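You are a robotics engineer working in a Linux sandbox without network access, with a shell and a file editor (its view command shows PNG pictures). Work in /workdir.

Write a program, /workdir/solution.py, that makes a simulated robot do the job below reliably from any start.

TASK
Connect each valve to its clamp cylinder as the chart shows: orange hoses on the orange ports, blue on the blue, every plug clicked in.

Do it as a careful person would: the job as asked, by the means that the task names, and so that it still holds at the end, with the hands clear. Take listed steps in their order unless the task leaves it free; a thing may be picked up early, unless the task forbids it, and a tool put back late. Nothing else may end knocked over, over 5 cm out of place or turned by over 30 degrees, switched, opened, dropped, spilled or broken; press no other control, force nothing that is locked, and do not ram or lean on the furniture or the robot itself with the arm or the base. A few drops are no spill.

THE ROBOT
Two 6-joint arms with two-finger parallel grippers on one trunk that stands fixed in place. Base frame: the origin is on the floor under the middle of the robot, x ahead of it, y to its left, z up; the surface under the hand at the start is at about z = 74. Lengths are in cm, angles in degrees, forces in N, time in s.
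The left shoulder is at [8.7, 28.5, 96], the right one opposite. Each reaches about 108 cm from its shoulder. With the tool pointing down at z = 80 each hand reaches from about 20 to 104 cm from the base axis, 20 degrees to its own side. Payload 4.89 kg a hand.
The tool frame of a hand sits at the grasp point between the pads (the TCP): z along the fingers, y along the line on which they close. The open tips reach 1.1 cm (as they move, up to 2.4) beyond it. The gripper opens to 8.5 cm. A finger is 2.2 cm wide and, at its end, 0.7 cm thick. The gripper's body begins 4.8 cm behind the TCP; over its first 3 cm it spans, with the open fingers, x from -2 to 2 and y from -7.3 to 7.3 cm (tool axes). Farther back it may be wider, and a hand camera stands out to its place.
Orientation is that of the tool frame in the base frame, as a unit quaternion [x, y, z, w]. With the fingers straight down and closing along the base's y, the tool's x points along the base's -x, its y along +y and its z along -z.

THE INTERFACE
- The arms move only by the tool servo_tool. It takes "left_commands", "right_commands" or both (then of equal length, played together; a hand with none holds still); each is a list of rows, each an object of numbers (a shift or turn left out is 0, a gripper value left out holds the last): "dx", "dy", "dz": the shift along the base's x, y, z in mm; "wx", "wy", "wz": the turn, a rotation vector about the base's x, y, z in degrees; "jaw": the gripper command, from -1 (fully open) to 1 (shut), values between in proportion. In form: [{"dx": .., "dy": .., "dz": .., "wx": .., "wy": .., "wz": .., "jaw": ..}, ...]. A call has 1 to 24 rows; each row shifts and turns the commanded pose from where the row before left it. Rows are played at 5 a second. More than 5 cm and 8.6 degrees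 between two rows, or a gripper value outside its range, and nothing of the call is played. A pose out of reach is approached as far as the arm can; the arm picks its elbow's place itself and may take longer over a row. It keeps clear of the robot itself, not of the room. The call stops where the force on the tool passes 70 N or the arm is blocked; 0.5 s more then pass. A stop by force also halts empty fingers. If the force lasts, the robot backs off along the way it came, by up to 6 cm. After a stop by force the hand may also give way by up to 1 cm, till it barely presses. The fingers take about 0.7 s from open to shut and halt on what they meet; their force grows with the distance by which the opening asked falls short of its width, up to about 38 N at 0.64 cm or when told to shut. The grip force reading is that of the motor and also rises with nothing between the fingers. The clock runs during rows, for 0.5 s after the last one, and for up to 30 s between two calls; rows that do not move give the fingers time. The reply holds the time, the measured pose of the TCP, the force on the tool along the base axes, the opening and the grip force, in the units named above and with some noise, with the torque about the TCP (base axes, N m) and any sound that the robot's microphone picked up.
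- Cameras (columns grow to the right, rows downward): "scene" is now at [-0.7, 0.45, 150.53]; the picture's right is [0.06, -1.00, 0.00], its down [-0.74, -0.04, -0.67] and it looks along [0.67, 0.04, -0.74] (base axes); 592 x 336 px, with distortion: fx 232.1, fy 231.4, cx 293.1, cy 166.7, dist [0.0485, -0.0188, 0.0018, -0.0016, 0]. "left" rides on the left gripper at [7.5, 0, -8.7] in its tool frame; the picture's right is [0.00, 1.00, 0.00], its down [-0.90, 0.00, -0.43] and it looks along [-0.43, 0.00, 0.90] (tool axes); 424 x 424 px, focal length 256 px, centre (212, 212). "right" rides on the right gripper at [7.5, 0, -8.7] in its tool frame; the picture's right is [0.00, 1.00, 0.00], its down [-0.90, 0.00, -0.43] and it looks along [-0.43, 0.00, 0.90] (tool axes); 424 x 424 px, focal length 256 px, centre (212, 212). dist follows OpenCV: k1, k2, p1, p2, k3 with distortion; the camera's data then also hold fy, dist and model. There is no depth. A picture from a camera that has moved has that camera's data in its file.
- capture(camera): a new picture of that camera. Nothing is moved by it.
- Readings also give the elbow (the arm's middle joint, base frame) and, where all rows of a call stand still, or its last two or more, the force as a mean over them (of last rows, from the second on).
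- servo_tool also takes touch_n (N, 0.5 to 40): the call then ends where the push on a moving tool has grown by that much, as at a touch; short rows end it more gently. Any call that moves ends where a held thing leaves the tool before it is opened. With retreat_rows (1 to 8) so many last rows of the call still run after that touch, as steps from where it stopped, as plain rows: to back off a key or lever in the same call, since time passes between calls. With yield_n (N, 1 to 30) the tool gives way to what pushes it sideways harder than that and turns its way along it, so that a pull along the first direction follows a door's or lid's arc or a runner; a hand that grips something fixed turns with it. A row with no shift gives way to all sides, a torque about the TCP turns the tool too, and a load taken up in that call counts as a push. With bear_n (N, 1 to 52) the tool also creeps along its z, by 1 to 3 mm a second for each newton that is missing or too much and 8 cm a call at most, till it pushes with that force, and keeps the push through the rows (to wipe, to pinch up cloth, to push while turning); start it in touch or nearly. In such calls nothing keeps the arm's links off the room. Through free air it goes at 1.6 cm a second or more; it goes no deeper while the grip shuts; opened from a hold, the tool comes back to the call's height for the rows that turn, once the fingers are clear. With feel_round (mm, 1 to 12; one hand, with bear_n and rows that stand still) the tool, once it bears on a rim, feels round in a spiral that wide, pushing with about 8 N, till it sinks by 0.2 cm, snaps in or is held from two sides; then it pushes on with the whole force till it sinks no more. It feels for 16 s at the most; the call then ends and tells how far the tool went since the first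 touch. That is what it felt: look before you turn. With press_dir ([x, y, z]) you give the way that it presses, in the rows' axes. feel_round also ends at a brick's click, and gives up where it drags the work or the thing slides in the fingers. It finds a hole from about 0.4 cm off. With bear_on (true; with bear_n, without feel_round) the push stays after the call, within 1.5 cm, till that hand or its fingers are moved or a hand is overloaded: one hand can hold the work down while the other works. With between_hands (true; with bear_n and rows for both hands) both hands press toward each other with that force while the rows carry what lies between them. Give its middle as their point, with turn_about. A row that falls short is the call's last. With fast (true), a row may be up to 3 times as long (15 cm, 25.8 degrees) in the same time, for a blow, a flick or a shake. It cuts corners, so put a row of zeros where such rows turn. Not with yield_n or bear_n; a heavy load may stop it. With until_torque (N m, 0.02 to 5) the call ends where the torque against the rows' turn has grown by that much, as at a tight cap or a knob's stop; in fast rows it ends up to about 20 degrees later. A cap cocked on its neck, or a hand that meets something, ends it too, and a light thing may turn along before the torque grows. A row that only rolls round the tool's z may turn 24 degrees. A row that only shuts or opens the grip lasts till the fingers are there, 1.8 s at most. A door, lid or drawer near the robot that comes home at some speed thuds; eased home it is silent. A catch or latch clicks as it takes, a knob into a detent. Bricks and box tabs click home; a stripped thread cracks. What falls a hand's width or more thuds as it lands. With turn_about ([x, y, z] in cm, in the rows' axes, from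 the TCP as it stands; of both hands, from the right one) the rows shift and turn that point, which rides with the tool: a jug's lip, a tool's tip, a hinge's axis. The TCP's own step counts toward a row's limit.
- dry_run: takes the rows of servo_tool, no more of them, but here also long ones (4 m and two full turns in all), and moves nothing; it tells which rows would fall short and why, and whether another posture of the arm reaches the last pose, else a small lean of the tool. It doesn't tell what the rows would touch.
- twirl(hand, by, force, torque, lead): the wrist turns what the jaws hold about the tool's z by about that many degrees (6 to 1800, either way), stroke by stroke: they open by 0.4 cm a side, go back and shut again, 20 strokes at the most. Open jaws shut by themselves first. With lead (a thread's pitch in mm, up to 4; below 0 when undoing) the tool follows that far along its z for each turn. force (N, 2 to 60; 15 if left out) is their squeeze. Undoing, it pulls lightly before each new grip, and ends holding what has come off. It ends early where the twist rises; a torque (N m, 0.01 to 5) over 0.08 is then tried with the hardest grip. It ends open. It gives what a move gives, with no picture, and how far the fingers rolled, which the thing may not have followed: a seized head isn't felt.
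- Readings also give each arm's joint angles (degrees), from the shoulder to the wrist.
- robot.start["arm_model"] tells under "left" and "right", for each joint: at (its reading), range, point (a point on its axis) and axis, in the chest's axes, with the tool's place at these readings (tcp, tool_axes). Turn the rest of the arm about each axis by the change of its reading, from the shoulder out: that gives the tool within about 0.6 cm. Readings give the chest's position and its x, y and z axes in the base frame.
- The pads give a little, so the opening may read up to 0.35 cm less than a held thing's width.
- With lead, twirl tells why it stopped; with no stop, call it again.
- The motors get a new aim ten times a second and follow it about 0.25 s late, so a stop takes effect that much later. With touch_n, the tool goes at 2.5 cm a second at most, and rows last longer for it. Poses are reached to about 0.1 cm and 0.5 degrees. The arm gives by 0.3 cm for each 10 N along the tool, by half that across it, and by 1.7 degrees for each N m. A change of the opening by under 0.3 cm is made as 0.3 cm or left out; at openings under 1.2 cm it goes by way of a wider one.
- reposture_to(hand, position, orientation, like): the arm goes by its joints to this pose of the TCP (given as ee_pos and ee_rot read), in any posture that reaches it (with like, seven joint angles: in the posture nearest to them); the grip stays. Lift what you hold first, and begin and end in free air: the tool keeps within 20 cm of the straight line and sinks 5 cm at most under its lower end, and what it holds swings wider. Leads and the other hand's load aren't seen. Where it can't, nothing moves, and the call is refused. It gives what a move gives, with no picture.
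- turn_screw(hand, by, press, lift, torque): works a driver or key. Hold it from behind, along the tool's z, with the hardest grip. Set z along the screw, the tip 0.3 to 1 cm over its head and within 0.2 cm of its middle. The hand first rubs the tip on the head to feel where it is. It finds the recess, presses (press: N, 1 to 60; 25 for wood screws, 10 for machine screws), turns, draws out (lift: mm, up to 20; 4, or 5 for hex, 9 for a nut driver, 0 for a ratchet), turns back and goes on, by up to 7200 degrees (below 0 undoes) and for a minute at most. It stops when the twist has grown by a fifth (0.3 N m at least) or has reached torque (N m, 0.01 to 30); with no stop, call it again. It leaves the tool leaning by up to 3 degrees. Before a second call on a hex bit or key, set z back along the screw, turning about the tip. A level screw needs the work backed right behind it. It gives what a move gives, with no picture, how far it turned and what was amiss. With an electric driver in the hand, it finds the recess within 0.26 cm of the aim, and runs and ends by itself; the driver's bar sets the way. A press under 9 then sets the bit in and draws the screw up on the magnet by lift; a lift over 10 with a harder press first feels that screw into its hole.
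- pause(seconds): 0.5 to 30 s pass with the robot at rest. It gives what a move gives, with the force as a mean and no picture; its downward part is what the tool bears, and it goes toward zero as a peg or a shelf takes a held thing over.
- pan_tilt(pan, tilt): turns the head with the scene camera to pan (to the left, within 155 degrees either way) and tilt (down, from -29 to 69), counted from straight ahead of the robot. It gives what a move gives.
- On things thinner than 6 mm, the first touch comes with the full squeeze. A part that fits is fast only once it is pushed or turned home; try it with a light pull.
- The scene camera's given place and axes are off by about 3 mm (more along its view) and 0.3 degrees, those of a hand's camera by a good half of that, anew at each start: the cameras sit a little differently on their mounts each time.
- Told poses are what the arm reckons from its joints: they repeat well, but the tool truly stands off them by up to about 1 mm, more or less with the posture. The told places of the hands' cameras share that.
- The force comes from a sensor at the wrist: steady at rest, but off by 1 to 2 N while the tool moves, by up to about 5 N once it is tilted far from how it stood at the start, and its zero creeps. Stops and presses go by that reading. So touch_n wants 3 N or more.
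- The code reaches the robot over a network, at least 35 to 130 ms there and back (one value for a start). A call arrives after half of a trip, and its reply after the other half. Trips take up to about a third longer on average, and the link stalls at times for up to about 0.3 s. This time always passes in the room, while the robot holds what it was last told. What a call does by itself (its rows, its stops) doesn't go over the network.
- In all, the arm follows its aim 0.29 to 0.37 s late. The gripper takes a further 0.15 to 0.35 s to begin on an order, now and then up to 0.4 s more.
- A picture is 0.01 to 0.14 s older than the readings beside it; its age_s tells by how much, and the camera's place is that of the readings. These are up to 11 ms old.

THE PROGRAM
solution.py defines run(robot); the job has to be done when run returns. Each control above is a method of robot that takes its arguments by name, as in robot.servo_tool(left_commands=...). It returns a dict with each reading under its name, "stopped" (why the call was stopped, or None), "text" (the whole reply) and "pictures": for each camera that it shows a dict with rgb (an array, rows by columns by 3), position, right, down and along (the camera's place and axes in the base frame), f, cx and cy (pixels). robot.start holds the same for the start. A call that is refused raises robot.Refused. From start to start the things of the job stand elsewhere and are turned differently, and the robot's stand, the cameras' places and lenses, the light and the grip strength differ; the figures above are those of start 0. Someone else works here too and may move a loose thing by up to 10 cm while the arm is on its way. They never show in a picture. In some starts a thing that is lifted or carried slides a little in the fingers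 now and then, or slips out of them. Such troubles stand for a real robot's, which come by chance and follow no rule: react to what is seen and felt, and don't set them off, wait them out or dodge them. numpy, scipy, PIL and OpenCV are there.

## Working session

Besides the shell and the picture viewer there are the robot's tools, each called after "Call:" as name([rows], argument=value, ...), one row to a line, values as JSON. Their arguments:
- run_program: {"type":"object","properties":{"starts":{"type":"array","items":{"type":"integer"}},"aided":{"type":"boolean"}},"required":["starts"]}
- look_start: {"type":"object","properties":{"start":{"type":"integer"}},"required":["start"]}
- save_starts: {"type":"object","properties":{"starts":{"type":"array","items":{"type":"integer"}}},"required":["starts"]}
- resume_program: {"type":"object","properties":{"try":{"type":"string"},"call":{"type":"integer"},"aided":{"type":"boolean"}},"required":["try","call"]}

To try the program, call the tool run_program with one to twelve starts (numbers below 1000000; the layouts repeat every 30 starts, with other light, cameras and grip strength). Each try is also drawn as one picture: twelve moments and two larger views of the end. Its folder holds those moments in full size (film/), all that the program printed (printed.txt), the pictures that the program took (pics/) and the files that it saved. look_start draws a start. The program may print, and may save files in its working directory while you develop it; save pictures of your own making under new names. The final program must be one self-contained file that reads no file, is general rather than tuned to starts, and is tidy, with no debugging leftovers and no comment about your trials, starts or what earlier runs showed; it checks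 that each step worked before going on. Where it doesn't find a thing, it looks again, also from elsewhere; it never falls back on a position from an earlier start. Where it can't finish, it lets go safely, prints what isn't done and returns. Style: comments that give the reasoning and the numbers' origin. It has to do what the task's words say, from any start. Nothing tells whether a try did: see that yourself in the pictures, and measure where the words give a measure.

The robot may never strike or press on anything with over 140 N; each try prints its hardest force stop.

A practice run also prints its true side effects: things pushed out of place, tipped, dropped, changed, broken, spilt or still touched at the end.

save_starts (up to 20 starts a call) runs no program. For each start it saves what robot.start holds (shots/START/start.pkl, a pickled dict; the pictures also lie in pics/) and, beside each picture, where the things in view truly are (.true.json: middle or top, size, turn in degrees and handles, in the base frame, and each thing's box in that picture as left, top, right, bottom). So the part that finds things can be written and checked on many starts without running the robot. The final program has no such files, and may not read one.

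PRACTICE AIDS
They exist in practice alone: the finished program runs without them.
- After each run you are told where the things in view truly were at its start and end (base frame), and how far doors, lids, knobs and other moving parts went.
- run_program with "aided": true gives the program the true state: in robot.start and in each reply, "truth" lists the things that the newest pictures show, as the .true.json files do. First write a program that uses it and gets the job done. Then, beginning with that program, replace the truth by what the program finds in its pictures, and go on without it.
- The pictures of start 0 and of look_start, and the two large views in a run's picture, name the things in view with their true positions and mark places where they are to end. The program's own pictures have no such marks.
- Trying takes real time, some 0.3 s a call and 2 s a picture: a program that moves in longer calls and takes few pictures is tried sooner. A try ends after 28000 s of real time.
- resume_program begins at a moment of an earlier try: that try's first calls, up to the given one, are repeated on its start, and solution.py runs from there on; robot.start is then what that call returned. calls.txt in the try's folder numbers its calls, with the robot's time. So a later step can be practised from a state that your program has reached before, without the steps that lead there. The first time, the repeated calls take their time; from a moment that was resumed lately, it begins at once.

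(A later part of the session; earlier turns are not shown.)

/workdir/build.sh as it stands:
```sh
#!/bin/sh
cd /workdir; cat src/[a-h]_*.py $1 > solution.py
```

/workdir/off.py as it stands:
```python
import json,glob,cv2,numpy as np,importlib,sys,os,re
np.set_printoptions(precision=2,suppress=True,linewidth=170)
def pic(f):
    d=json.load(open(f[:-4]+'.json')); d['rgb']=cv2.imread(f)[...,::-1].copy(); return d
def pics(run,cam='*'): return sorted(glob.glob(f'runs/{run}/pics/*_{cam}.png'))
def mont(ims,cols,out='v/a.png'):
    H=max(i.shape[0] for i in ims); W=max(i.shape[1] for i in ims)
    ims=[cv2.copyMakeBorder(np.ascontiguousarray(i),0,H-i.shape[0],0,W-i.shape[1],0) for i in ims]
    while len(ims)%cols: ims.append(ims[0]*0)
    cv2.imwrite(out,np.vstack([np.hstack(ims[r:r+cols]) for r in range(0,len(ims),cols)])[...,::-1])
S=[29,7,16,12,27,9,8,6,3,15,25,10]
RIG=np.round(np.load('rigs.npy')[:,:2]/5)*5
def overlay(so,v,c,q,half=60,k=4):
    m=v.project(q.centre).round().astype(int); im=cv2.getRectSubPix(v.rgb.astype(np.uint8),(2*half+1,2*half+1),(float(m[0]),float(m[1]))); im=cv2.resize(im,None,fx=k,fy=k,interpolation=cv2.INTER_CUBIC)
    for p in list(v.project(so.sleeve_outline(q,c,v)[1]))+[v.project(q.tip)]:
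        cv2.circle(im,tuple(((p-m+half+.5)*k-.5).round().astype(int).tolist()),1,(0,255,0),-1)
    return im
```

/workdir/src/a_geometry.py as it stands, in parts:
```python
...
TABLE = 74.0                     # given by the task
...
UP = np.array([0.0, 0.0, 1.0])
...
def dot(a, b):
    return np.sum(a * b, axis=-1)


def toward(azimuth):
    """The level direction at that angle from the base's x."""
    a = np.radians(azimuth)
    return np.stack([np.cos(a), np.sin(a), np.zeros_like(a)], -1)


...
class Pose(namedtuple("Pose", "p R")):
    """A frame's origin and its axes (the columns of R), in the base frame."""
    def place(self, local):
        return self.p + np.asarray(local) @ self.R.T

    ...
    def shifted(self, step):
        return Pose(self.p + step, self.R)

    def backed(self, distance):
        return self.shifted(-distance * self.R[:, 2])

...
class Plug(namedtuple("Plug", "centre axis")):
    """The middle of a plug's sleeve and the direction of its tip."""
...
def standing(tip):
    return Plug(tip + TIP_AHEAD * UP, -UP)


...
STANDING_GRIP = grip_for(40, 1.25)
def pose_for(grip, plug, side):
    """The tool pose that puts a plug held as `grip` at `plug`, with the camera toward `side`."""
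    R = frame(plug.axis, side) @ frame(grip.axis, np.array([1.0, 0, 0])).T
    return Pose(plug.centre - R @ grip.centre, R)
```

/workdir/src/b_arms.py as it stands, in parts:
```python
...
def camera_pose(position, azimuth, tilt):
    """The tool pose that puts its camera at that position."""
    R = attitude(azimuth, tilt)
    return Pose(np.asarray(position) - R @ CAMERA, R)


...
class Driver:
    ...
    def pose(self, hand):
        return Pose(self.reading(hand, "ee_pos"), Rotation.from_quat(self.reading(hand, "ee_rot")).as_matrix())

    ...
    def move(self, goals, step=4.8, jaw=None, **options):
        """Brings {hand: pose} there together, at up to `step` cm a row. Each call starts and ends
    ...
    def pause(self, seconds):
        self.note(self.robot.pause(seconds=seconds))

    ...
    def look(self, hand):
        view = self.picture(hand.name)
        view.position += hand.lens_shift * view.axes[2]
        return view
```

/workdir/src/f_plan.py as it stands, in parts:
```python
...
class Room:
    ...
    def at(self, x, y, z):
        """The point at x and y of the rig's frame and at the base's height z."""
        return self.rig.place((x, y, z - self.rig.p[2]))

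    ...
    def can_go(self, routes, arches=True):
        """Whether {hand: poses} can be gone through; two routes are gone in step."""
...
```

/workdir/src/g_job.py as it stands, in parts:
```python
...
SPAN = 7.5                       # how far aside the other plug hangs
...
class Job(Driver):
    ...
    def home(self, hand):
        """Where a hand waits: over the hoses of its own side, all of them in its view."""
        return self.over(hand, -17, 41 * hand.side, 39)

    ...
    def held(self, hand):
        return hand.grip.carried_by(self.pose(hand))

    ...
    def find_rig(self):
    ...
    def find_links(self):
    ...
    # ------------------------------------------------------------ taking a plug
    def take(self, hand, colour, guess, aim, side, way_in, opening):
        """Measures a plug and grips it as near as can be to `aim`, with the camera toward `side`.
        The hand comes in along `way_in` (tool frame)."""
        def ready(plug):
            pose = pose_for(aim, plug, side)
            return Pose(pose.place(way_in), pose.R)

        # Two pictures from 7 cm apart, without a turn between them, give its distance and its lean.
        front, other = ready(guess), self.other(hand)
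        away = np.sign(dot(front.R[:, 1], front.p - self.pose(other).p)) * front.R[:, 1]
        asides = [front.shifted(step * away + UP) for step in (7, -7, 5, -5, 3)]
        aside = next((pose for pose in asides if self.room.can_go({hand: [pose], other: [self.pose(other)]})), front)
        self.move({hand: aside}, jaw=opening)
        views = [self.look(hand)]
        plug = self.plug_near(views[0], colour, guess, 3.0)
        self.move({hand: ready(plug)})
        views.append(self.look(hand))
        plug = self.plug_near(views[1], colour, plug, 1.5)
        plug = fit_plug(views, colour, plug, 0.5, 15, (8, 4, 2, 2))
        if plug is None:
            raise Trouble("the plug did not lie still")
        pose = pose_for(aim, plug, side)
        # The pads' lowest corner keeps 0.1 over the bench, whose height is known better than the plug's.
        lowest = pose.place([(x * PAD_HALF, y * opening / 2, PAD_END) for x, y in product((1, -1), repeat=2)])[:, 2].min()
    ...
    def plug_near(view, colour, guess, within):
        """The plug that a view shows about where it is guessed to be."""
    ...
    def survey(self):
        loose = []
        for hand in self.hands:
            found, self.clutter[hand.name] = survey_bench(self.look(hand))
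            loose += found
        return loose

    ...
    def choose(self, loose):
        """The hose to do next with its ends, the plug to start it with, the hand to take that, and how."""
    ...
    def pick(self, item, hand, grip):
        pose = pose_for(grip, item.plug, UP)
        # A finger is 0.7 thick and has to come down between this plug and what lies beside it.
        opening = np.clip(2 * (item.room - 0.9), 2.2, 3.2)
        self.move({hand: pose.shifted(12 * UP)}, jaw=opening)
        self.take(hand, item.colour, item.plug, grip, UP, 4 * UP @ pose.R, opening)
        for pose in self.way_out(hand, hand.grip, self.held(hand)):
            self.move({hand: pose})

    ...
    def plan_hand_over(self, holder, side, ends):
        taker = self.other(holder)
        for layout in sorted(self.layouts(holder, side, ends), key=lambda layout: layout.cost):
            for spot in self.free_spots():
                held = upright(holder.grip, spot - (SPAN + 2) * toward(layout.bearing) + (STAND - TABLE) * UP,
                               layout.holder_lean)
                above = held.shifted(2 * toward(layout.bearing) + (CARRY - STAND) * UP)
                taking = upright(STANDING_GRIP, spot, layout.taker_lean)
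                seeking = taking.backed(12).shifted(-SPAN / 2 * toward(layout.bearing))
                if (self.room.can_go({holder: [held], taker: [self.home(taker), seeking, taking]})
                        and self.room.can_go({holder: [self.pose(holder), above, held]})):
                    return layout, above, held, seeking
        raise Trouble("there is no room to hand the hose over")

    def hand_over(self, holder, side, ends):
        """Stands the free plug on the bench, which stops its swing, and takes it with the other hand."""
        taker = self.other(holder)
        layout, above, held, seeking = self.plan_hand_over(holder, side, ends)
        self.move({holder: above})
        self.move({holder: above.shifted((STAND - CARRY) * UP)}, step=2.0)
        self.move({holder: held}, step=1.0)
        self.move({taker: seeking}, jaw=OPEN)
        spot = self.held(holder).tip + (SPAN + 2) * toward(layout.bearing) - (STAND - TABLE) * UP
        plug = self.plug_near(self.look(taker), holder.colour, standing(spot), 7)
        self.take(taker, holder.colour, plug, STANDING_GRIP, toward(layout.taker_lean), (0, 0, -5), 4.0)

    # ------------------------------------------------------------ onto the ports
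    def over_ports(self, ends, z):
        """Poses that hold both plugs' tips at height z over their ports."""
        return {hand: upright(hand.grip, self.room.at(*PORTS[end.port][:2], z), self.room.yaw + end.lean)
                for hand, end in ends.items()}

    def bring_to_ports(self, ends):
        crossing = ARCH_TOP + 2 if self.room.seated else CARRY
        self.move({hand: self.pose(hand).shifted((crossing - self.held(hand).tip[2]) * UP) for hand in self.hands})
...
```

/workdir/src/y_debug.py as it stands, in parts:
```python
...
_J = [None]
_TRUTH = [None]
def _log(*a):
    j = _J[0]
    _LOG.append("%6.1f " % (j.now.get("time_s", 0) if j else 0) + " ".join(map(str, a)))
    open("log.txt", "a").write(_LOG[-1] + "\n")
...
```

Call:
run_program(starts=[0,7,12], aided=true)

```text
start 0: the program ran to its end; ended at 32 s after 18 calls; force stops 0; side effects: none; picture: runs/014_start0/film.png
truly, at the start (base frame, cm): orange air hose middle [49.6, -29.5, 74.4]; orange hose plug middle [48.0, -18.4, 74.8], turned -4.0 degrees; orange hose plug middle [52.6, -18.7, 74.8], turned -4.0 degrees; blue air hose middle [52.2, 34.0, 74.4]; blue hose plug middle [44.2, 26.2, 74.8], turned 146.0 degrees; blue hose plug middle [48.0, 23.6, 74.8], turned 146.0 degrees; orange air hose middle [64.0, 37.4, 74.6]; orange hose plug middle [58.2, 27.7, 74.8], turned 160.0 degrees; orange hose plug middle [62.2, 26.4, 74.8], turned 159.0 degrees; blue air hose middle [60.8, -27.7, 74.4]; blue hose plug middle [57.6, -17.0, 74.8], turned 5.0 degrees; blue hose plug middle [62.1, -16.6, 74.8], turned 5.0 degrees; orange air hose middle [74.0, -28.1, 74.4]; orange hose plug middle [66.4, -19.7, 74.8], turned 30.0 degrees; orange hose plug middle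 [71.1, -17.2, 74.8], turned 27.0 degrees; blue air hose middle [66.7, 37.9, 74.5]
truly, at the end (base frame, cm): orange air hose middle [49.6, -29.5, 74.4]; orange hose plug middle [48.0, -18.4, 74.8], turned -4.0 degrees; orange hose plug middle [52.6, -18.7, 74.8], turned -4.0 degrees; blue air hose middle [52.2, 34.0, 74.4]; blue hose plug middle [44.2, 26.2, 74.8], turned 146.0 degrees; blue hose plug middle [48.0, 23.6, 74.8], turned 146.0 degrees; orange air hose middle [64.0, 37.4, 74.6]; orange hose plug middle [58.2, 27.7, 74.8], turned 160.0 degrees; orange hose plug middle [62.2, 26.4, 74.8], turned 159.0 degrees; blue air hose middle [60.8, -27.7, 74.4]; blue hose plug middle [57.6, -17.0, 74.8], turned 5.0 degrees; blue hose plug middle [62.1, -16.6, 74.8], turned 5.0 degrees; orange air hose middle [74.0, -28.1, 74.4]; orange hose plug middle [66.4, -19.7, 74.8], turned 30.0 degrees; orange hose plug middle [71.1, -17.2, 74.8], turned 27.0 degrees; blue air hose middle [66.7, 37.9, 74.5]
The chart shows V1 to C3, V2 to C1, V3 to C4, V4 to C2
EXC Trouble('the plug is not where it was')
done [] t=32 troubles: ['the plug is not where it was']

start 7: the program ran to its end; ended at 32 s after 18 calls; force stops 0; side effects: none; picture: runs/014_start7/film.png
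truly, at the start (base frame, cm): orange air hose middle [61.8, -34.3, 74.4]; orange hose plug middle [61.8, -23.1, 74.8], turned -12.0 degrees; orange hose plug middle [66.3, -24.0, 74.8], turned -12.0 degrees; blue air hose middle [49.0, 21.8, 74.4]; blue hose plug middle [51.9, 10.9, 74.8], turned -154.0 degrees; blue hose plug middle [56.0, 12.9, 74.8], turned -154.0 degrees; orange air hose middle [68.5, 30.1, 74.4]; orange hose plug middle [61.5, 21.3, 74.8], turned 153.0 degrees; orange hose plug middle [65.6, 19.3, 74.8], turned 153.0 degrees; blue air hose middle [76.6, -36.7, 74.4]; blue hose plug middle [72.0, -26.4, 74.8], turned 12.0 degrees; blue hose plug middle [76.5, -25.4, 74.8], turned 12.0 degrees; orange air hose middle [85.9, -38.5, 74.4]; orange hose plug middle [81.0, -28.4, 74.8], turned 15.0 degrees; orange hose plug middle [84.6, -27.5, 74.8], turned 19.0 degrees; blue air hose middle [81.5, 30.6, 74.4]
truly, at the end (base frame, cm): orange air hose middle [61.8, -34.3, 74.4]; orange hose plug middle [61.8, -23.1, 74.8], turned -12.0 degrees; orange hose plug middle [66.3, -24.0, 74.8], turned -12.0 degrees; blue air hose middle [49.0, 21.8, 74.4]; blue hose plug middle [51.9, 10.9, 74.8], turned -154.0 degrees; blue hose plug middle [56.0, 12.9, 74.8], turned -154.0 degrees; orange air hose middle [68.5, 30.1, 74.4]; orange hose plug middle [61.5, 21.3, 74.8], turned 153.0 degrees; orange hose plug middle [65.6, 19.3, 74.8], turned 153.0 degrees; blue air hose middle [76.6, -36.7, 74.4]; blue hose plug middle [72.0, -26.4, 74.8], turned 12.0 degrees; blue hose plug middle [76.5, -25.4, 74.8], turned 12.0 degrees; orange air hose middle [85.9, -38.5, 74.4]; orange hose plug middle [81.0, -28.4, 74.8], turned 15.0 degrees; orange hose plug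 middle [84.6, -27.5, 74.8], turned 19.0 degrees; blue air hose middle [81.5, 30.6, 74.4]
The chart shows V1 to C3, V2 to C1, V3 to C4, V4 to C2
EXC Trouble('the plug is not where it was')
done [] t=32 troubles: ['the plug is not where it was']

start 12: the program ran to its end; ended at 32 s after 18 calls; force stops 0; side effects: none; picture: runs/014_start12/film.png
truly, at the start (base frame, cm): orange air hose middle [51.9, -42.1, 74.4]; orange hose plug middle [46.8, -32.0, 74.8], turned 15.0 degrees; orange hose plug middle [51.2, -30.8, 74.8], turned 15.0 degrees; blue air hose middle [38.1, 16.1, 74.4]; blue hose plug middle [36.2, 5.0, 74.8], turned -178.0 degrees; blue hose plug middle [40.8, 5.2, 74.8], turned -178.0 degrees; orange air hose middle [64.1, 19.2, 74.9]; orange hose plug middle [56.1, 11.7, 74.8], turned 144.0 degrees; orange hose plug middle [58.0, 9.9, 74.8], turned 136.0 degrees; blue air hose middle [59.8, -47.5, 74.8]; blue hose plug middle [57.0, -37.2, 75.0], turned -157.0 degrees; blue hose plug middle [59.7, -36.7, 74.8], turned 173.0 degrees; orange air hose middle [69.5, -44.0, 74.4]; orange hose plug middle [70.4, -32.7, 74.8], turned -16.0 degrees; orange hose plug middle [74.4, -34.0, 74.8], turned -13.0 degrees; blue air hose middle [67.0, 22.5, 74.4]
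truly, at the end (base frame, cm): orange air hose middle [51.9, -42.1, 74.4]; orange hose plug middle [46.8, -32.0, 74.8], turned 15.0 degrees; orange hose plug middle [51.2, -30.8, 74.8], turned 15.0 degrees; blue air hose middle [38.1, 16.1, 74.4]; blue hose plug middle [36.2, 5.0, 74.8], turned -178.0 degrees; blue hose plug middle [40.8, 5.2, 74.8], turned -178.0 degrees; orange air hose middle [64.1, 19.2, 74.9]; orange hose plug middle [56.1, 11.7, 74.8], turned 144.0 degrees; orange hose plug middle [58.0, 9.9, 74.8], turned 136.0 degrees; blue air hose middle [59.8, -47.5, 74.8]; blue hose plug middle [57.0, -37.2, 75.0], turned -157.0 degrees; blue hose plug middle [59.7, -36.7, 74.8], turned 173.0 degrees; orange air hose middle [69.5, -44.0, 74.4]; orange hose plug middle [70.4, -32.7, 74.8], turned -16.0 degrees; orange hose plug middle [74.4, -34.0, 74.8], turned -13.0 degrees; blue air hose middle [67.0, 22.5, 74.4]
The chart shows V1 to C3, V2 to C1, V3 to C4, V4 to C2
EXC Trouble('the plug is not where it was')
done [] t=32 troubles: ['the plug is not where it was']
```

```bash
cd /workdir; ls runs/014_start0 runs/014_start0/pics; cat runs/014_start0/log.txt | cut -c1-400; python - <<'E'
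from off import *
mont([pic(f)['rgb'] for s in (0,7,12) for f in [pics(f'014_start{s}')[-4]]],3)
E
```

```text
runs/014_start0:
calls.txt
film
film.png
log.txt
pics
printed.txt
solution.py

runs/014_start0/pics:
000_left.json
000_left.png
000_right.json
000_right.png
000_scene.json
000_scene.png
004_right.json
004_right.png
009_left.json
009_left.png
012_left.json
012_left.png
015_left.json
015_left.png
016_right.json
016_right.png
019_right.json
019_right.png
020_scene.json
020_scene.png
021_left.json
021_left.png
022_right.json
022_right.png
  27.1 survey 
  27.1 choose 
  27.1   -> (2,{left:(8,135),right:(2,225)},(Plug[ 66.63 -20.35  74.8 ][-0.5   0.87  0.01],0,1,True,True,3.83),right,Plug[-0.57  0.    1.89][0.59 0.   0.81])
  27.1 pick 
  30.0 take (right,0,Plug[ 66.63 -20.35  74.8 ][-0.5   0.87  0.01],Plug[-0.57  0.    1.89][0.59 0.   0.81],[0. 0. 1.],[ 3.25  0.   -2.33],3.20)
  31.5   TROUBLE in take : the plug is not where it was
  31.5 Traceback (most recent call last):
  File "solution.py", line 1102, in run
    _run0(robot)
    ~~~~~^^^^^^^
  File "solution.py", line 1029, in run
    job.connect()
    ~~~~~~~~~~~^^
  File "solution.py", line 1015, in connect
    self.pick(item, hand, grip)
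    ~~~~~~~~~^^^^^^^^^^^^^^^^^^
  File "solution.py", line 1058, in g
    r = f(self, *a, **k)
  File "solution.py", line 918, in pick
    self.take(hand, item.colour, item.plug, grip, UP, 4 * UP @ pose.R, opening)
    ~~~~~~~~~^^^^^^^^^^^^^^^^^^^^^^^^^^^^^^^^^^^^^^^^^^^^^^^^^^^^^^^^^^^^^^^^^^
  File "solution.py", line 1058, in g
    r = f(self, *a, **k)
  File "solution.py", line 832, in take
    plug = self.plug_near(views[0], colour, guess, 3.0)
  File "solution.py", line 869, in plug_near
    raise Trouble("the plug is not where it was")
<run_path>.Trouble: the plug is not where it was
```

View /workdir/v/a.png

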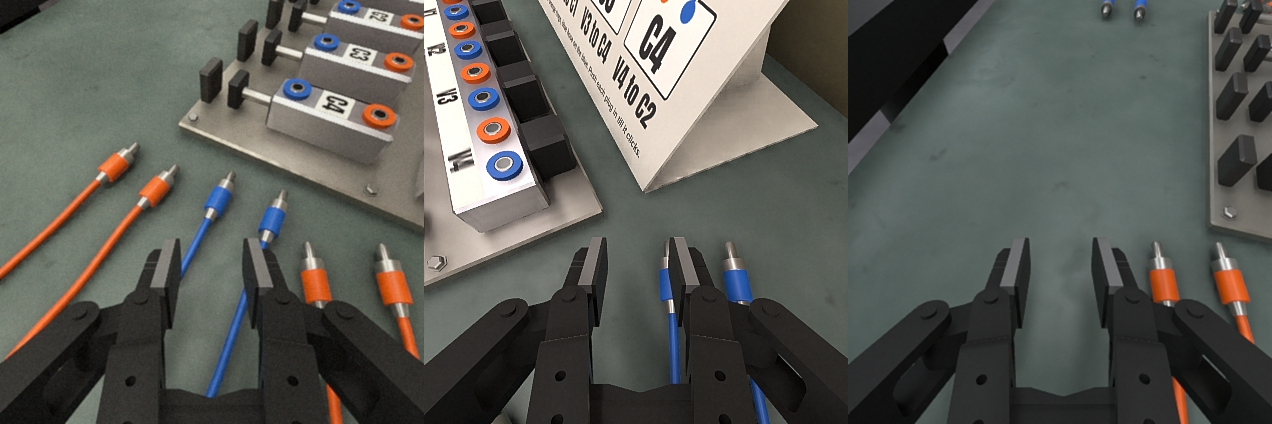

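```bash
cd /workdir; python - <<'E'
s=open('src/g_job.py').read()
a=s.index("        # Two pictures from 7 cm apart"); b=s.index("        self.move({hand: ready(plug)})")
s=s[:a]+'''        # Two pictures, without a turn between them, give its distance and its lean. The first is
        # taken from aside, and from so far back that the fingers hide nothing.
        front, other = ready(guess), self.other(hand)
        away = np.sign(dot(front.R[:, 1], front.p - self.pose(other).p))
        asides = [Pose(front.place((-3, step * away, -7)), front.R) for step in (7, -7, 5, -5, 3, 0)]
        aside = next((pose for pose in asides if self.room.can_go({hand: [pose], other: [self.pose(other)]})), asides[-1])
        self.move({hand: aside}, jaw=opening)
        views = [self.look(hand)]
        plug = self.plug_near(views[0], colour, guess, within)
'''+s[b:]
s=s.replace("def take(self, hand, colour, guess, aim, side, way_in, opening):","def take(self, hand, colour, guess, within, aim, side, way_in, opening):")
s=s.replace('''        self.move({hand: pose.shifted(12 * UP)}, jaw=opening)
        self.take(hand, item.colour, item.plug, grip,''','''        self.take(hand, item.colour, item.plug, 2.0, grip,''')
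s=s.replace('''                seeking = taking.backed(12).shifted(-SPAN / 2 * toward(layout.bearing))
''','').replace("[self.home(taker), seeking, taking]","[self.home(taker), taking.backed(12), taking]").replace("above, held, seeking","above, held, spot")
a=s.index("        self.move({taker: seeking}"); b=s.index("    # ------------------------------------------------------------ onto the ports")
s=s[:a]+'''        self.take(taker, holder.colour, standing(spot), 7.0, STANDING_GRIP, toward(layout.taker_lean), (0, 0, -5), 4.0)

'''+s[b:]
open('src/g_job.py','w').write(s)
E
./build.sh src/y_debug.py
```

```text
(no output)
```

Call:
run_program(starts=[0,7], aided=true)

```text
start 0: the program ran to its end; ended at 63 s after 34 calls; force stops 0; side effects: orange hose a is still touched; orange hose is still touched; picture: runs/015_start0/film.png
truly, at the start (base frame, cm): orange air hose middle [49.6, -29.5, 74.4]; orange hose plug middle [48.0, -18.4, 74.8], turned -4.0 degrees; orange hose plug middle [52.6, -18.7, 74.8], turned -4.0 degrees; blue air hose middle [52.2, 34.0, 74.4]; blue hose plug middle [44.2, 26.2, 74.8], turned 146.0 degrees; blue hose plug middle [48.0, 23.6, 74.8], turned 146.0 degrees; orange air hose middle [64.0, 37.4, 74.6]; orange hose plug middle [58.2, 27.7, 74.8], turned 160.0 degrees; orange hose plug middle [62.2, 26.4, 74.8], turned 159.0 degrees; blue air hose middle [60.8, -27.7, 74.4]; blue hose plug middle [57.6, -17.0, 74.8], turned 5.0 degrees; blue hose plug middle [62.1, -16.6, 74.8], turned 5.0 degrees; orange air hose middle [74.0, -28.1, 74.4]; orange hose plug middle [66.4, -19.7, 74.8], turned 30.0 degrees; orange hose plug middle [71.1, -17.2, 74.8], turned 27.0 degrees; blue air hose middle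 [66.7, 37.9, 74.5]
truly, at the end (base frame, cm): orange air hose middle [49.6, -29.5, 74.4]; orange hose plug middle [48.0, -18.4, 74.8], turned -4.0 degrees; orange hose plug middle [52.6, -18.7, 74.8], turned -4.0 degrees; blue air hose middle [52.2, 34.0, 74.4]; blue hose plug middle [44.2, 26.2, 74.8], turned 146.0 degrees; blue hose plug middle [48.0, 23.6, 74.8], turned 146.0 degrees; orange air hose middle [64.0, 37.4, 74.6]; blue air hose middle [60.8, -27.7, 74.4]; blue hose plug middle [57.6, -17.0, 74.8], turned 5.0 degrees; blue hose plug middle [62.1, -16.6, 74.8], turned 5.0 degrees; orange air hose middle [45.4, -5.9, 89.6]; orange hose plug middle [48.5, -6.8, 80.4], turned 135.0 degrees; orange hose plug middle [45.7, -5.9, 77.5], turned 147.0 degrees; blue air hose middle [66.7, 37.9, 74.5]; blue hose plug middle [65.1, 26.7, 74.9], turned -177.0 degrees; blue hose plug middle [71.1, 27.3, 74.8], turned -170.0 degrees
The chart shows V1 to C3, V2 to C1, V3 to C4, V4 to C2
EXC Trouble('the plug is not where it was')
done [] t=63 troubles: ['the plug is not where it was']

start 7: the program ran to its end; ended at 97 s after 52 calls; force stops 0; side effects: none; picture: runs/015_start7/film.png
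truly, at the start (base frame, cm): orange air hose middle [61.8, -34.3, 74.4]; orange hose plug middle [61.8, -23.1, 74.8], turned -12.0 degrees; orange hose plug middle [66.3, -24.0, 74.8], turned -12.0 degrees; blue air hose middle [49.0, 21.8, 74.4]; blue hose plug middle [51.9, 10.9, 74.8], turned -154.0 degrees; blue hose plug middle [56.0, 12.9, 74.8], turned -154.0 degrees; orange air hose middle [68.5, 30.1, 74.4]; orange hose plug middle [61.5, 21.3, 74.8], turned 153.0 degrees; orange hose plug middle [65.6, 19.3, 74.8], turned 153.0 degrees; blue air hose middle [76.6, -36.7, 74.4]; blue hose plug middle [72.0, -26.4, 74.8], turned 12.0 degrees; blue hose plug middle [76.5, -25.4, 74.8], turned 12.0 degrees; orange air hose middle [85.9, -38.5, 74.4]; orange hose plug middle [81.0, -28.4, 74.8], turned 15.0 degrees; orange hose plug middle [84.6, -27.5, 74.8], turned 19.0 degrees; blue air hose middle [81.5, 30.6, 74.4]
truly, at the end (base frame, cm): orange air hose middle [61.8, -34.3, 74.4]; orange hose plug middle [61.8, -23.1, 74.8], turned -12.0 degrees; orange hose plug middle [66.3, -24.0, 74.8], turned -12.0 degrees; blue air hose middle [49.0, 21.8, 74.4]; blue hose plug middle [51.9, 10.9, 74.8], turned -154.0 degrees; blue hose plug middle [56.0, 12.9, 74.8], turned -154.0 degrees; orange air hose middle [68.5, 30.1, 74.4]; orange hose plug middle [61.5, 21.3, 74.8], turned 153.0 degrees; orange hose plug middle [65.6, 19.3, 74.8], turned 153.0 degrees; blue hose plug middle [72.0, -26.4, 74.8], turned 12.0 degrees; blue hose plug middle [76.5, -25.4, 74.8], turned 12.0 degrees; orange air hose middle [85.7, -38.6, 74.4]; orange hose plug middle [81.0, -28.4, 74.8], turned 14.0 degrees; orange hose plug middle [84.6, -27.6, 74.8], turned 17.0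 degrees; blue air hose middle [81.5, 30.6, 74.4]; blue hose plug middle [79.1, 19.6, 74.8], turned 180.0 degrees
The chart shows V1 to C3, V2 to C1, V3 to C4, V4 to C2
EXC Trouble('a move ended early: out of reach')
done [] t=97 troubles: ['a move ended early: out of reach']
```

```bash
cd /workdir; cat > lg <<'E'
#!/bin/sh
grep -v '^  File\|^    [a-z~^]\|^     *[~^]' /workdir/runs/$1/log.txt | cut -c1-${2:-260}
E
chmod +x lg; ./lg 015_start0; ./lg 015_start7; python - <<'E'
from off import *
mont([pic(f)['rgb'] for f in pics('015_start0')[8:] if 'scene' not in f],4)
mont([pic(f)['rgb'] for f in pics('015_start7')[8:] if 'scene' not in f],4,'v/b.png')
E
```

```text
  27.0 survey 
  27.0 choose 
  27.0   -> (2,{left:(8,135),right:(2,225)},(Plug[ 66.62 -20.33  74.8 ][-0.5   0.87 -0.  ],0,1,True,True,3.81),right,Plug[-0.57  0.    1.89][0.59 0.   0.81])
  27.0 pick 
  27.0 take (right,0,Plug[ 66.62 -20.33  74.8 ][-0.5   0.87 -0.  ],2.00,Plug[-0.57  0.    1.89][0.59 0.   0.81],[0. 0. 1.],[ 3.24  0.   -2.35],3.20)
  34.9     play right {'touch_n': 10} | None |  F [ 0.7  0.9 -0.6] tcp [ 67.38 -21.46  76.27]
  36.4   grip right Plug[-0.57 -0.    1.93][0.59 0.   0.81] gap 1.60 seen [-0.49 -0.07  0.18] [ 1.43 -0.38] true(out,y,along)=[-0.05 -0.04  0.09]
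  47.0 hand_over 
  47.0 plan_hand_over 
  47.0   -> ((225,135,135,0.15),P[45.94 -6.54 96.42],P[47.35 -7.96 82.42],[41.76 -0.11 74.  ])
  53.8 take (left,0,Plug[41.76 -0.11 77.2 ][-0. -0. -1.],7.00,Plug[-0.1  0.   1.6][0.64 0.   0.77],[-0.71  0.71  0.  ],(0,0,-5),4.00)
  63.0   TROUBLE in take : the plug is not where it was
  63.0 Traceback (most recent call last):
    _run0(robot)
<run_path>.Trouble: the plug is not where it was

  26.6 survey 
  26.6 choose 
  26.6   -> (5,{left:(5,135),right:(15,225)},(Plug[100.99 -26.43  74.77][0.43 0.9  0.  ],1,-1,True,True,3.64),right,Plug[-0.57  0.    1.89][0.59 0.   0.81])
  26.6 pick 
  26.6 take (right,1,Plug[100.99 -26.43  74.77][0.43 0.9  0.  ],2.00,Plug[-0.57  0.    1.89][0.59 0.   0.81],[0. 0. 1.],[ 3.24 -0.   -2.35],3.20)
  35.0     play right {'touch_n': 10} | None |  F [-0.2  0.6 -1.3] tcp [100.46 -27.67  76.32]
  36.4   grip right Plug[-0.53 -0.    1.95][ 0.59 -0.    0.81] gap 1.60 seen [-0.48  0.09  0.23] [0.87 0.07] true(out,y,along)=[  0.2  -14.43  -8.57]
  48.9 hand_over 
  48.9 plan_hand_over 
  48.9   -> ((270,0,90,0.21),P[49.52 -1.59 96.46],P[47.52 -1.59 82.46],[57.02 -0.02 74.  ])
  55.6 take (left,1,Plug[57.02 -0.02 77.2 ][-0. -0. -1.],7.00,Plug[-0.1  0.   1.6][0.64 0.   0.77],[0. 1. 0.],(0,0,-5),4.00)
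  69.8     play left {'touch_n': 10} | None |  F [ 3.2 -0.3 -0.8] tcp [53.36  1.74 78.38]
  71.4   grip left Plug[-0.15  0.    1.55][ 0.65 -0.    0.76] gap 1.60 seen None true(out,y,along)=[10.31 -1.05  1.84]
  71.4 bring_to_ports 
  78.5 plug_in (left,(5,135))
  78.5   grip left Plug[-0.15  0.    1.55][ 0.65 -0.    0.76] gap 1.60 seen None true(out,y,along)=[-11.8  -19.48   9.19]
  82.0     play left {'touch_n': 8} | stopped in row 8 (left hand): the force on the tool changed by as much as was asked; the commanded pose now lies on the row's line, as far along as the tool got |  F [ 1.   0.5 -3.8] tip [-0.01 -5.62 -0.59]
  85.8     play left {'touch_n': 30} | stopped in row 16 (left hand): the force on the tool changed by as much as was asked; the commanded pose now lies on the row's line, as far along as the tool got | snap F [ 1.   1.  -0.7] tip [ 0.01 -5.6  -1.29]
  85.8 plug_in (right,(15,225))
  85.8   grip right Plug[-0.53 -0.    1.95][ 0.59 -0.    0.81] gap 1.60 seen None true(out,y,along)=[  7.94 -10.99   9.21]
  89.5     play right {'touch_n': 8} | stopped in row 8 (right hand): the force on the tool changed by as much as was asked; the commanded pose now lies on the row's line, as far along as the tool got |  F [ 0.7 -1.8 -5.3] tip [-15.83 -12.05  -0.52]
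  93.3     play right {'touch_n': 30} | None | snap F [-2.  -2.8 26.1] tip [-15.73 -11.97  -1.32]
  93.3 let_go 
  96.8   TROUBLE in let_go : a move ended early: out of reach
  96.8 Traceback (most recent call last):
    _run0(robot)
<run_path>.Trouble: a move ended early: out of reach
```

View /workdir/v/a.png

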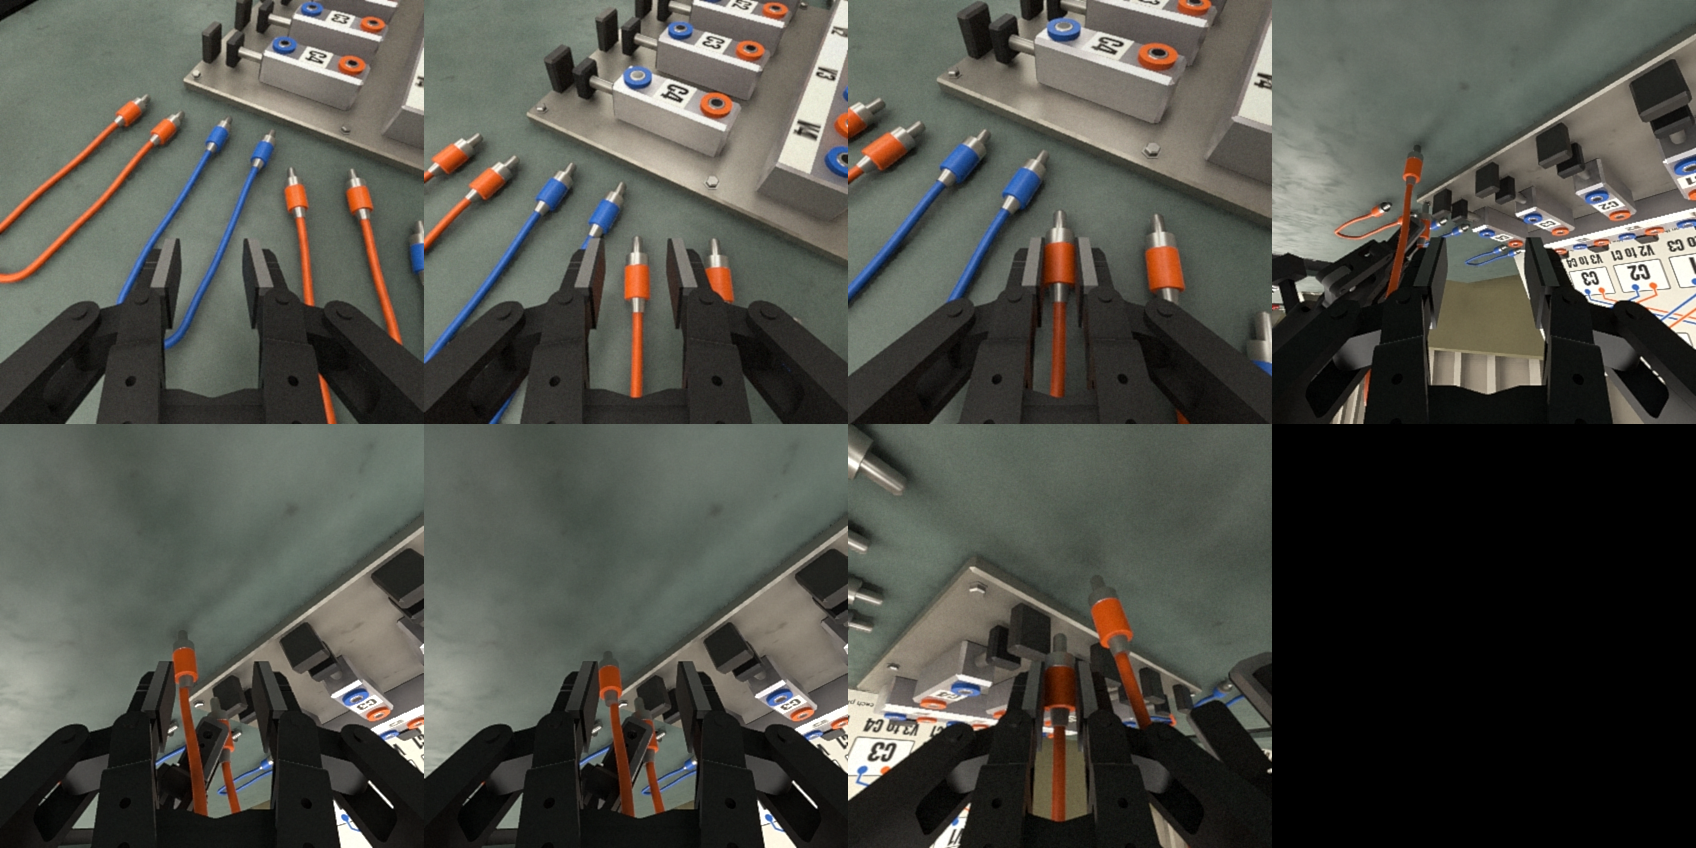

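View /workdir/v/b.png

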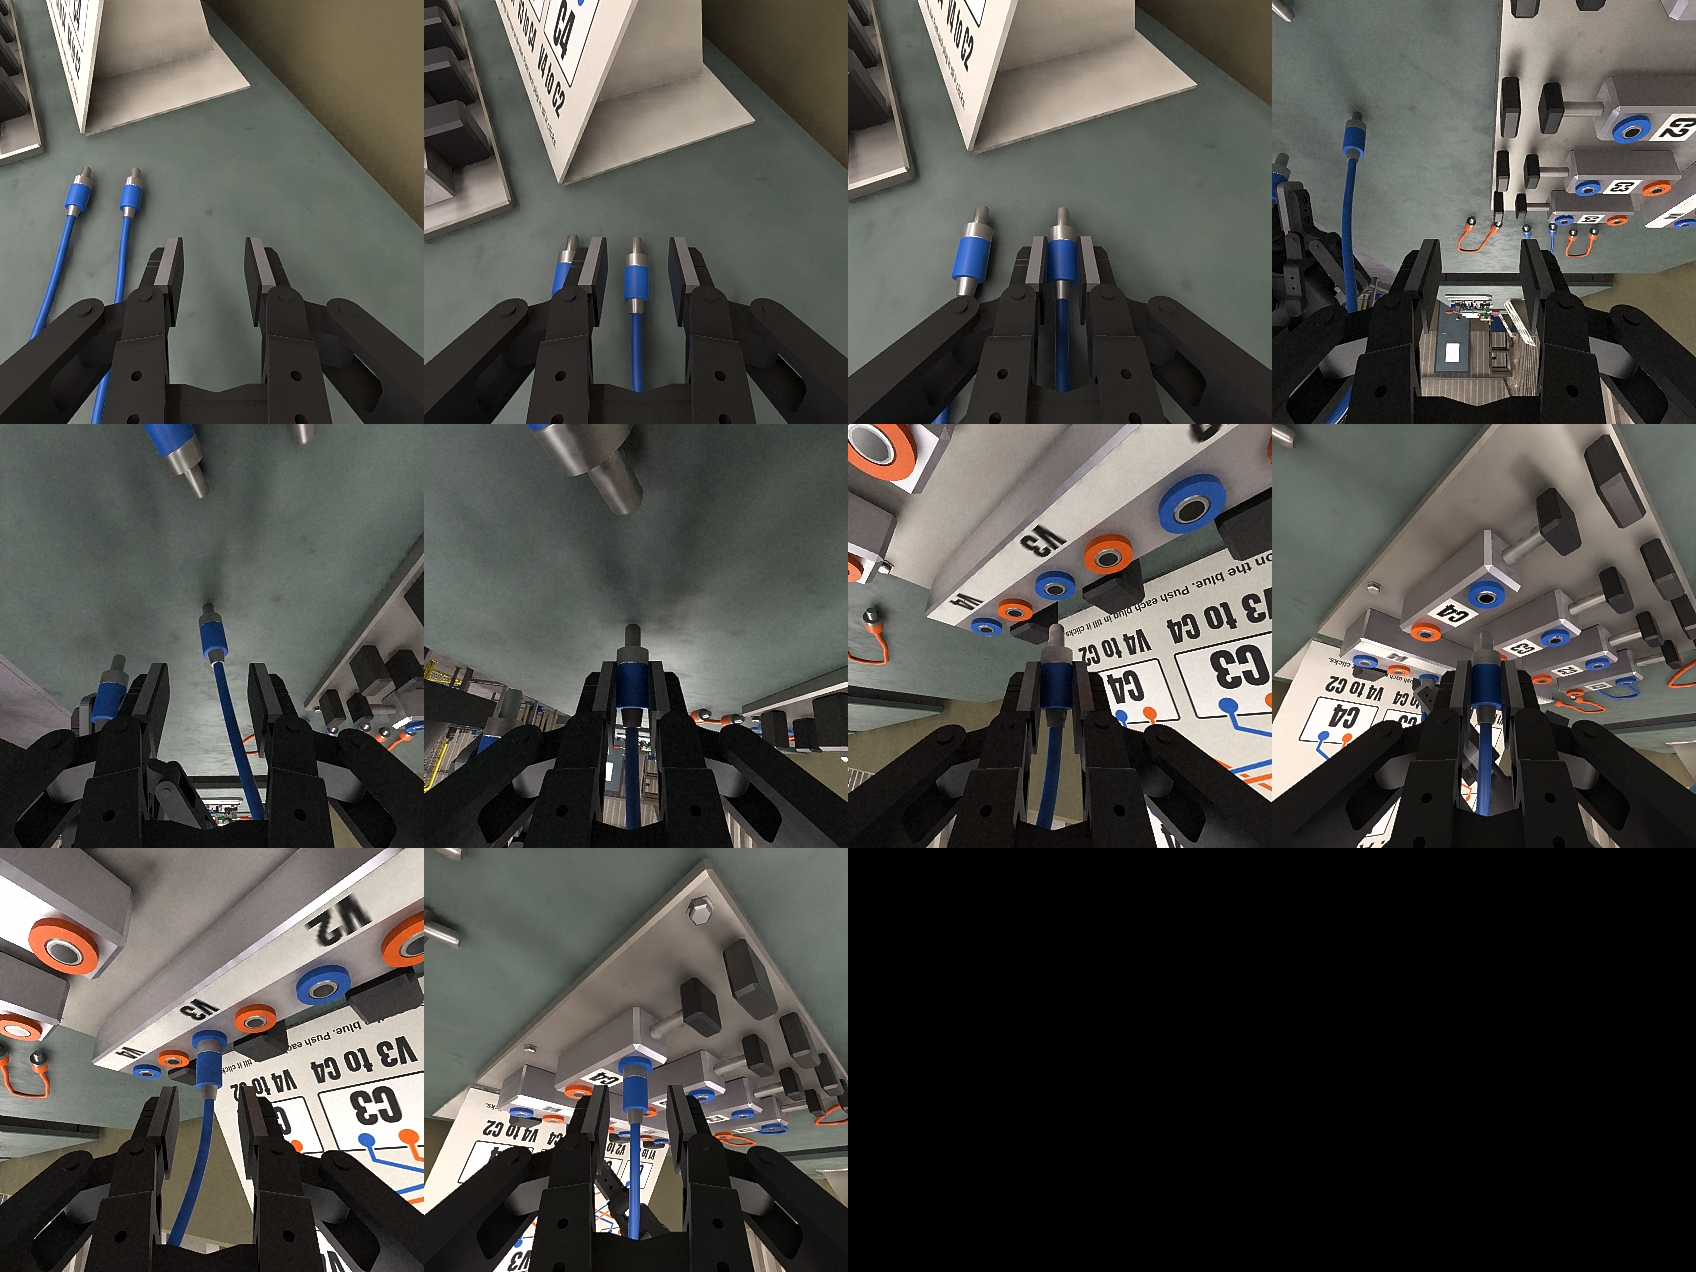

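```bash
cd /workdir; ls runs/015_start0/film; python - <<'E'
from off import *
a=pic(pics('015_start0','scene')[-1])['rgb'][120:300,200:400]
fs=sorted(glob.glob('runs/015_start0/film/*.png')); ims=[cv2.imread(f)[...,::-1] for f in fs]; print([i.shape for i in ims])
mont([cv2.resize(a,None,fx=3,fy=3,interpolation=cv2.INTER_CUBIC)]+[cv2.resize(i,None,fx=.8,fy=.8) for i in ims[7:12]],3)
E
```

```text
00_0s.png
01_8s.png
02_15s.png
03_21s.png
04_27s.png
05_33s.png
06_47s.png
07_52s.png
08_58s.png
09_63s.png
10_63s.png
11_63s.png
[(400, 640, 3), (400, 640, 3), (400, 640, 3), (400, 640, 3), (400, 640, 3), (400, 640, 3), (400, 640, 3), (400, 640, 3), (400, 640, 3), (400, 640, 3), (400, 640, 3), (400, 640, 3)]
```

View /workdir/v/a.png

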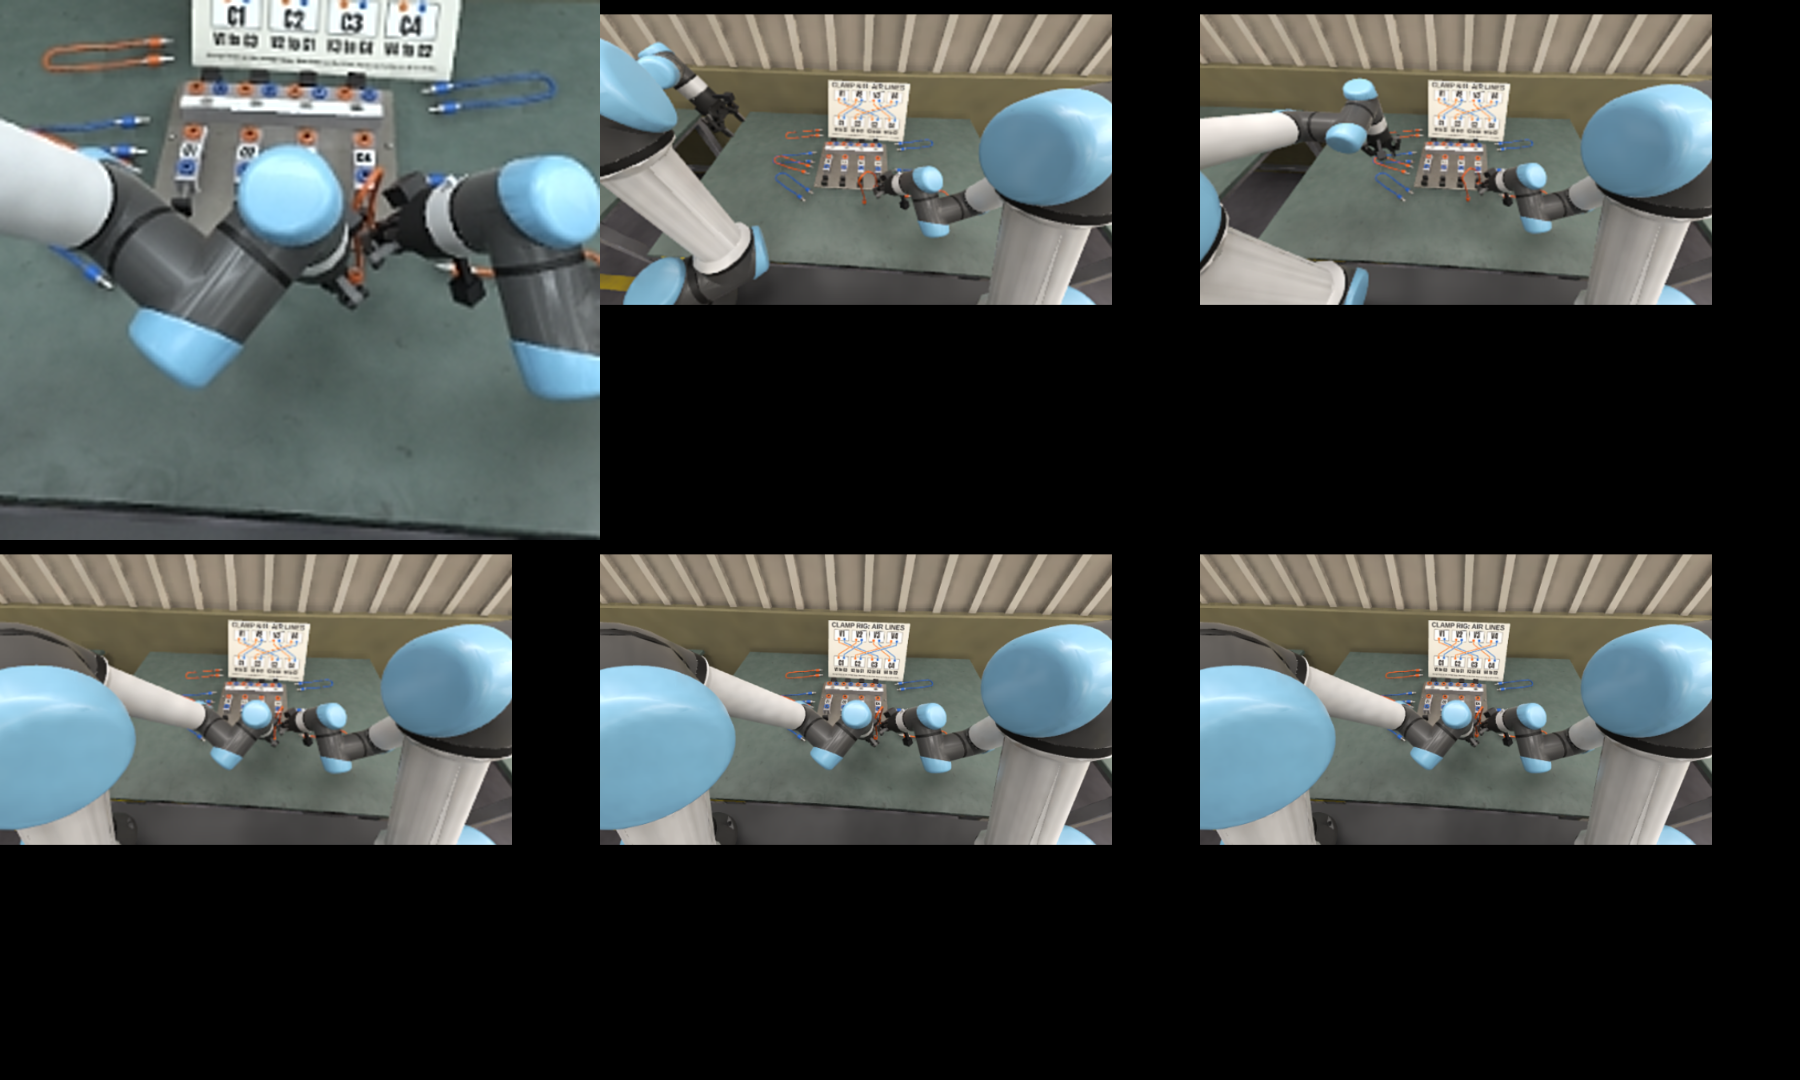

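```bash
cd /workdir; cat src/y_debug.py > x1.py; cat >> x1.py <<'E'

def _run0(robot):
    job = Job(robot); _J[0] = job
    job.find_rig(); job.find_links()
    loose = job.survey()
    hose, ends, item, hand, grip = job.choose(loose)
    job.pick(item, hand, grip)
    other = job.other(hand); lean = 90 * hand.side; bearing = lean - 90 * item.side; b = toward(bearing)
    spot = job.room.at(-35, 0, TABLE)
    def pose(z, bank, back=0):
        ax = -UP * np.cos(np.radians(bank)) - b * np.sin(np.radians(bank))
        c = spot - (5 + back) * b + (z + 3.2) * UP
        return pose_for(hand.grip, Plug(c, ax), toward(lean))
    job.move({hand: pose(18, 0), other: camera_pose(spot + (0, 34 * other.side, 23), 90 * other.side, 52)})
    def rep(tag):
        job.look(other); h = job.held(hand); T = _TRUTH[0]; T = T["things"] if isinstance(T, dict) else T
        F = np.array([b, toward(lean), UP]).T
        _log(tag, [((np.array(t["centre"]) - h.centre - .7 * h.axis) @ F, t["tilt"]) for t in T if "plug" in t["name"] and np.linalg.norm(np.array(t["centre"]) - h.centre) < 20 and (t["centre"][2] > 75.5 or abs(t["centre"][1] - spot[1]) < 8)])
    for k in range(3): rep("up18"); job.pause(0.5)
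    for bank in (20, 40):
        job.move({hand: pose(18, bank)}); job.pause(1); rep("bank%d" % bank)
    job.move({hand: pose(18, 0)}); job.pause(1); rep("up18")
    job.move({hand: pose(18, 30)}); rep("bank30")
    for z in (10, 6, 3):
        job.move({hand: pose(z, 30)}, step=1.5); rep("b30 z%d" % z)
    job.move({hand: pose(3, 0)}); rep("b0 z3")
    job.move({hand: pose(1, 0)}); rep("b0 z1")
    job.move({hand: pose(1, 0, 4)}, step=1); rep("b0 z1 back4")
E
./build.sh x1.py
```

```text
(no output)
```

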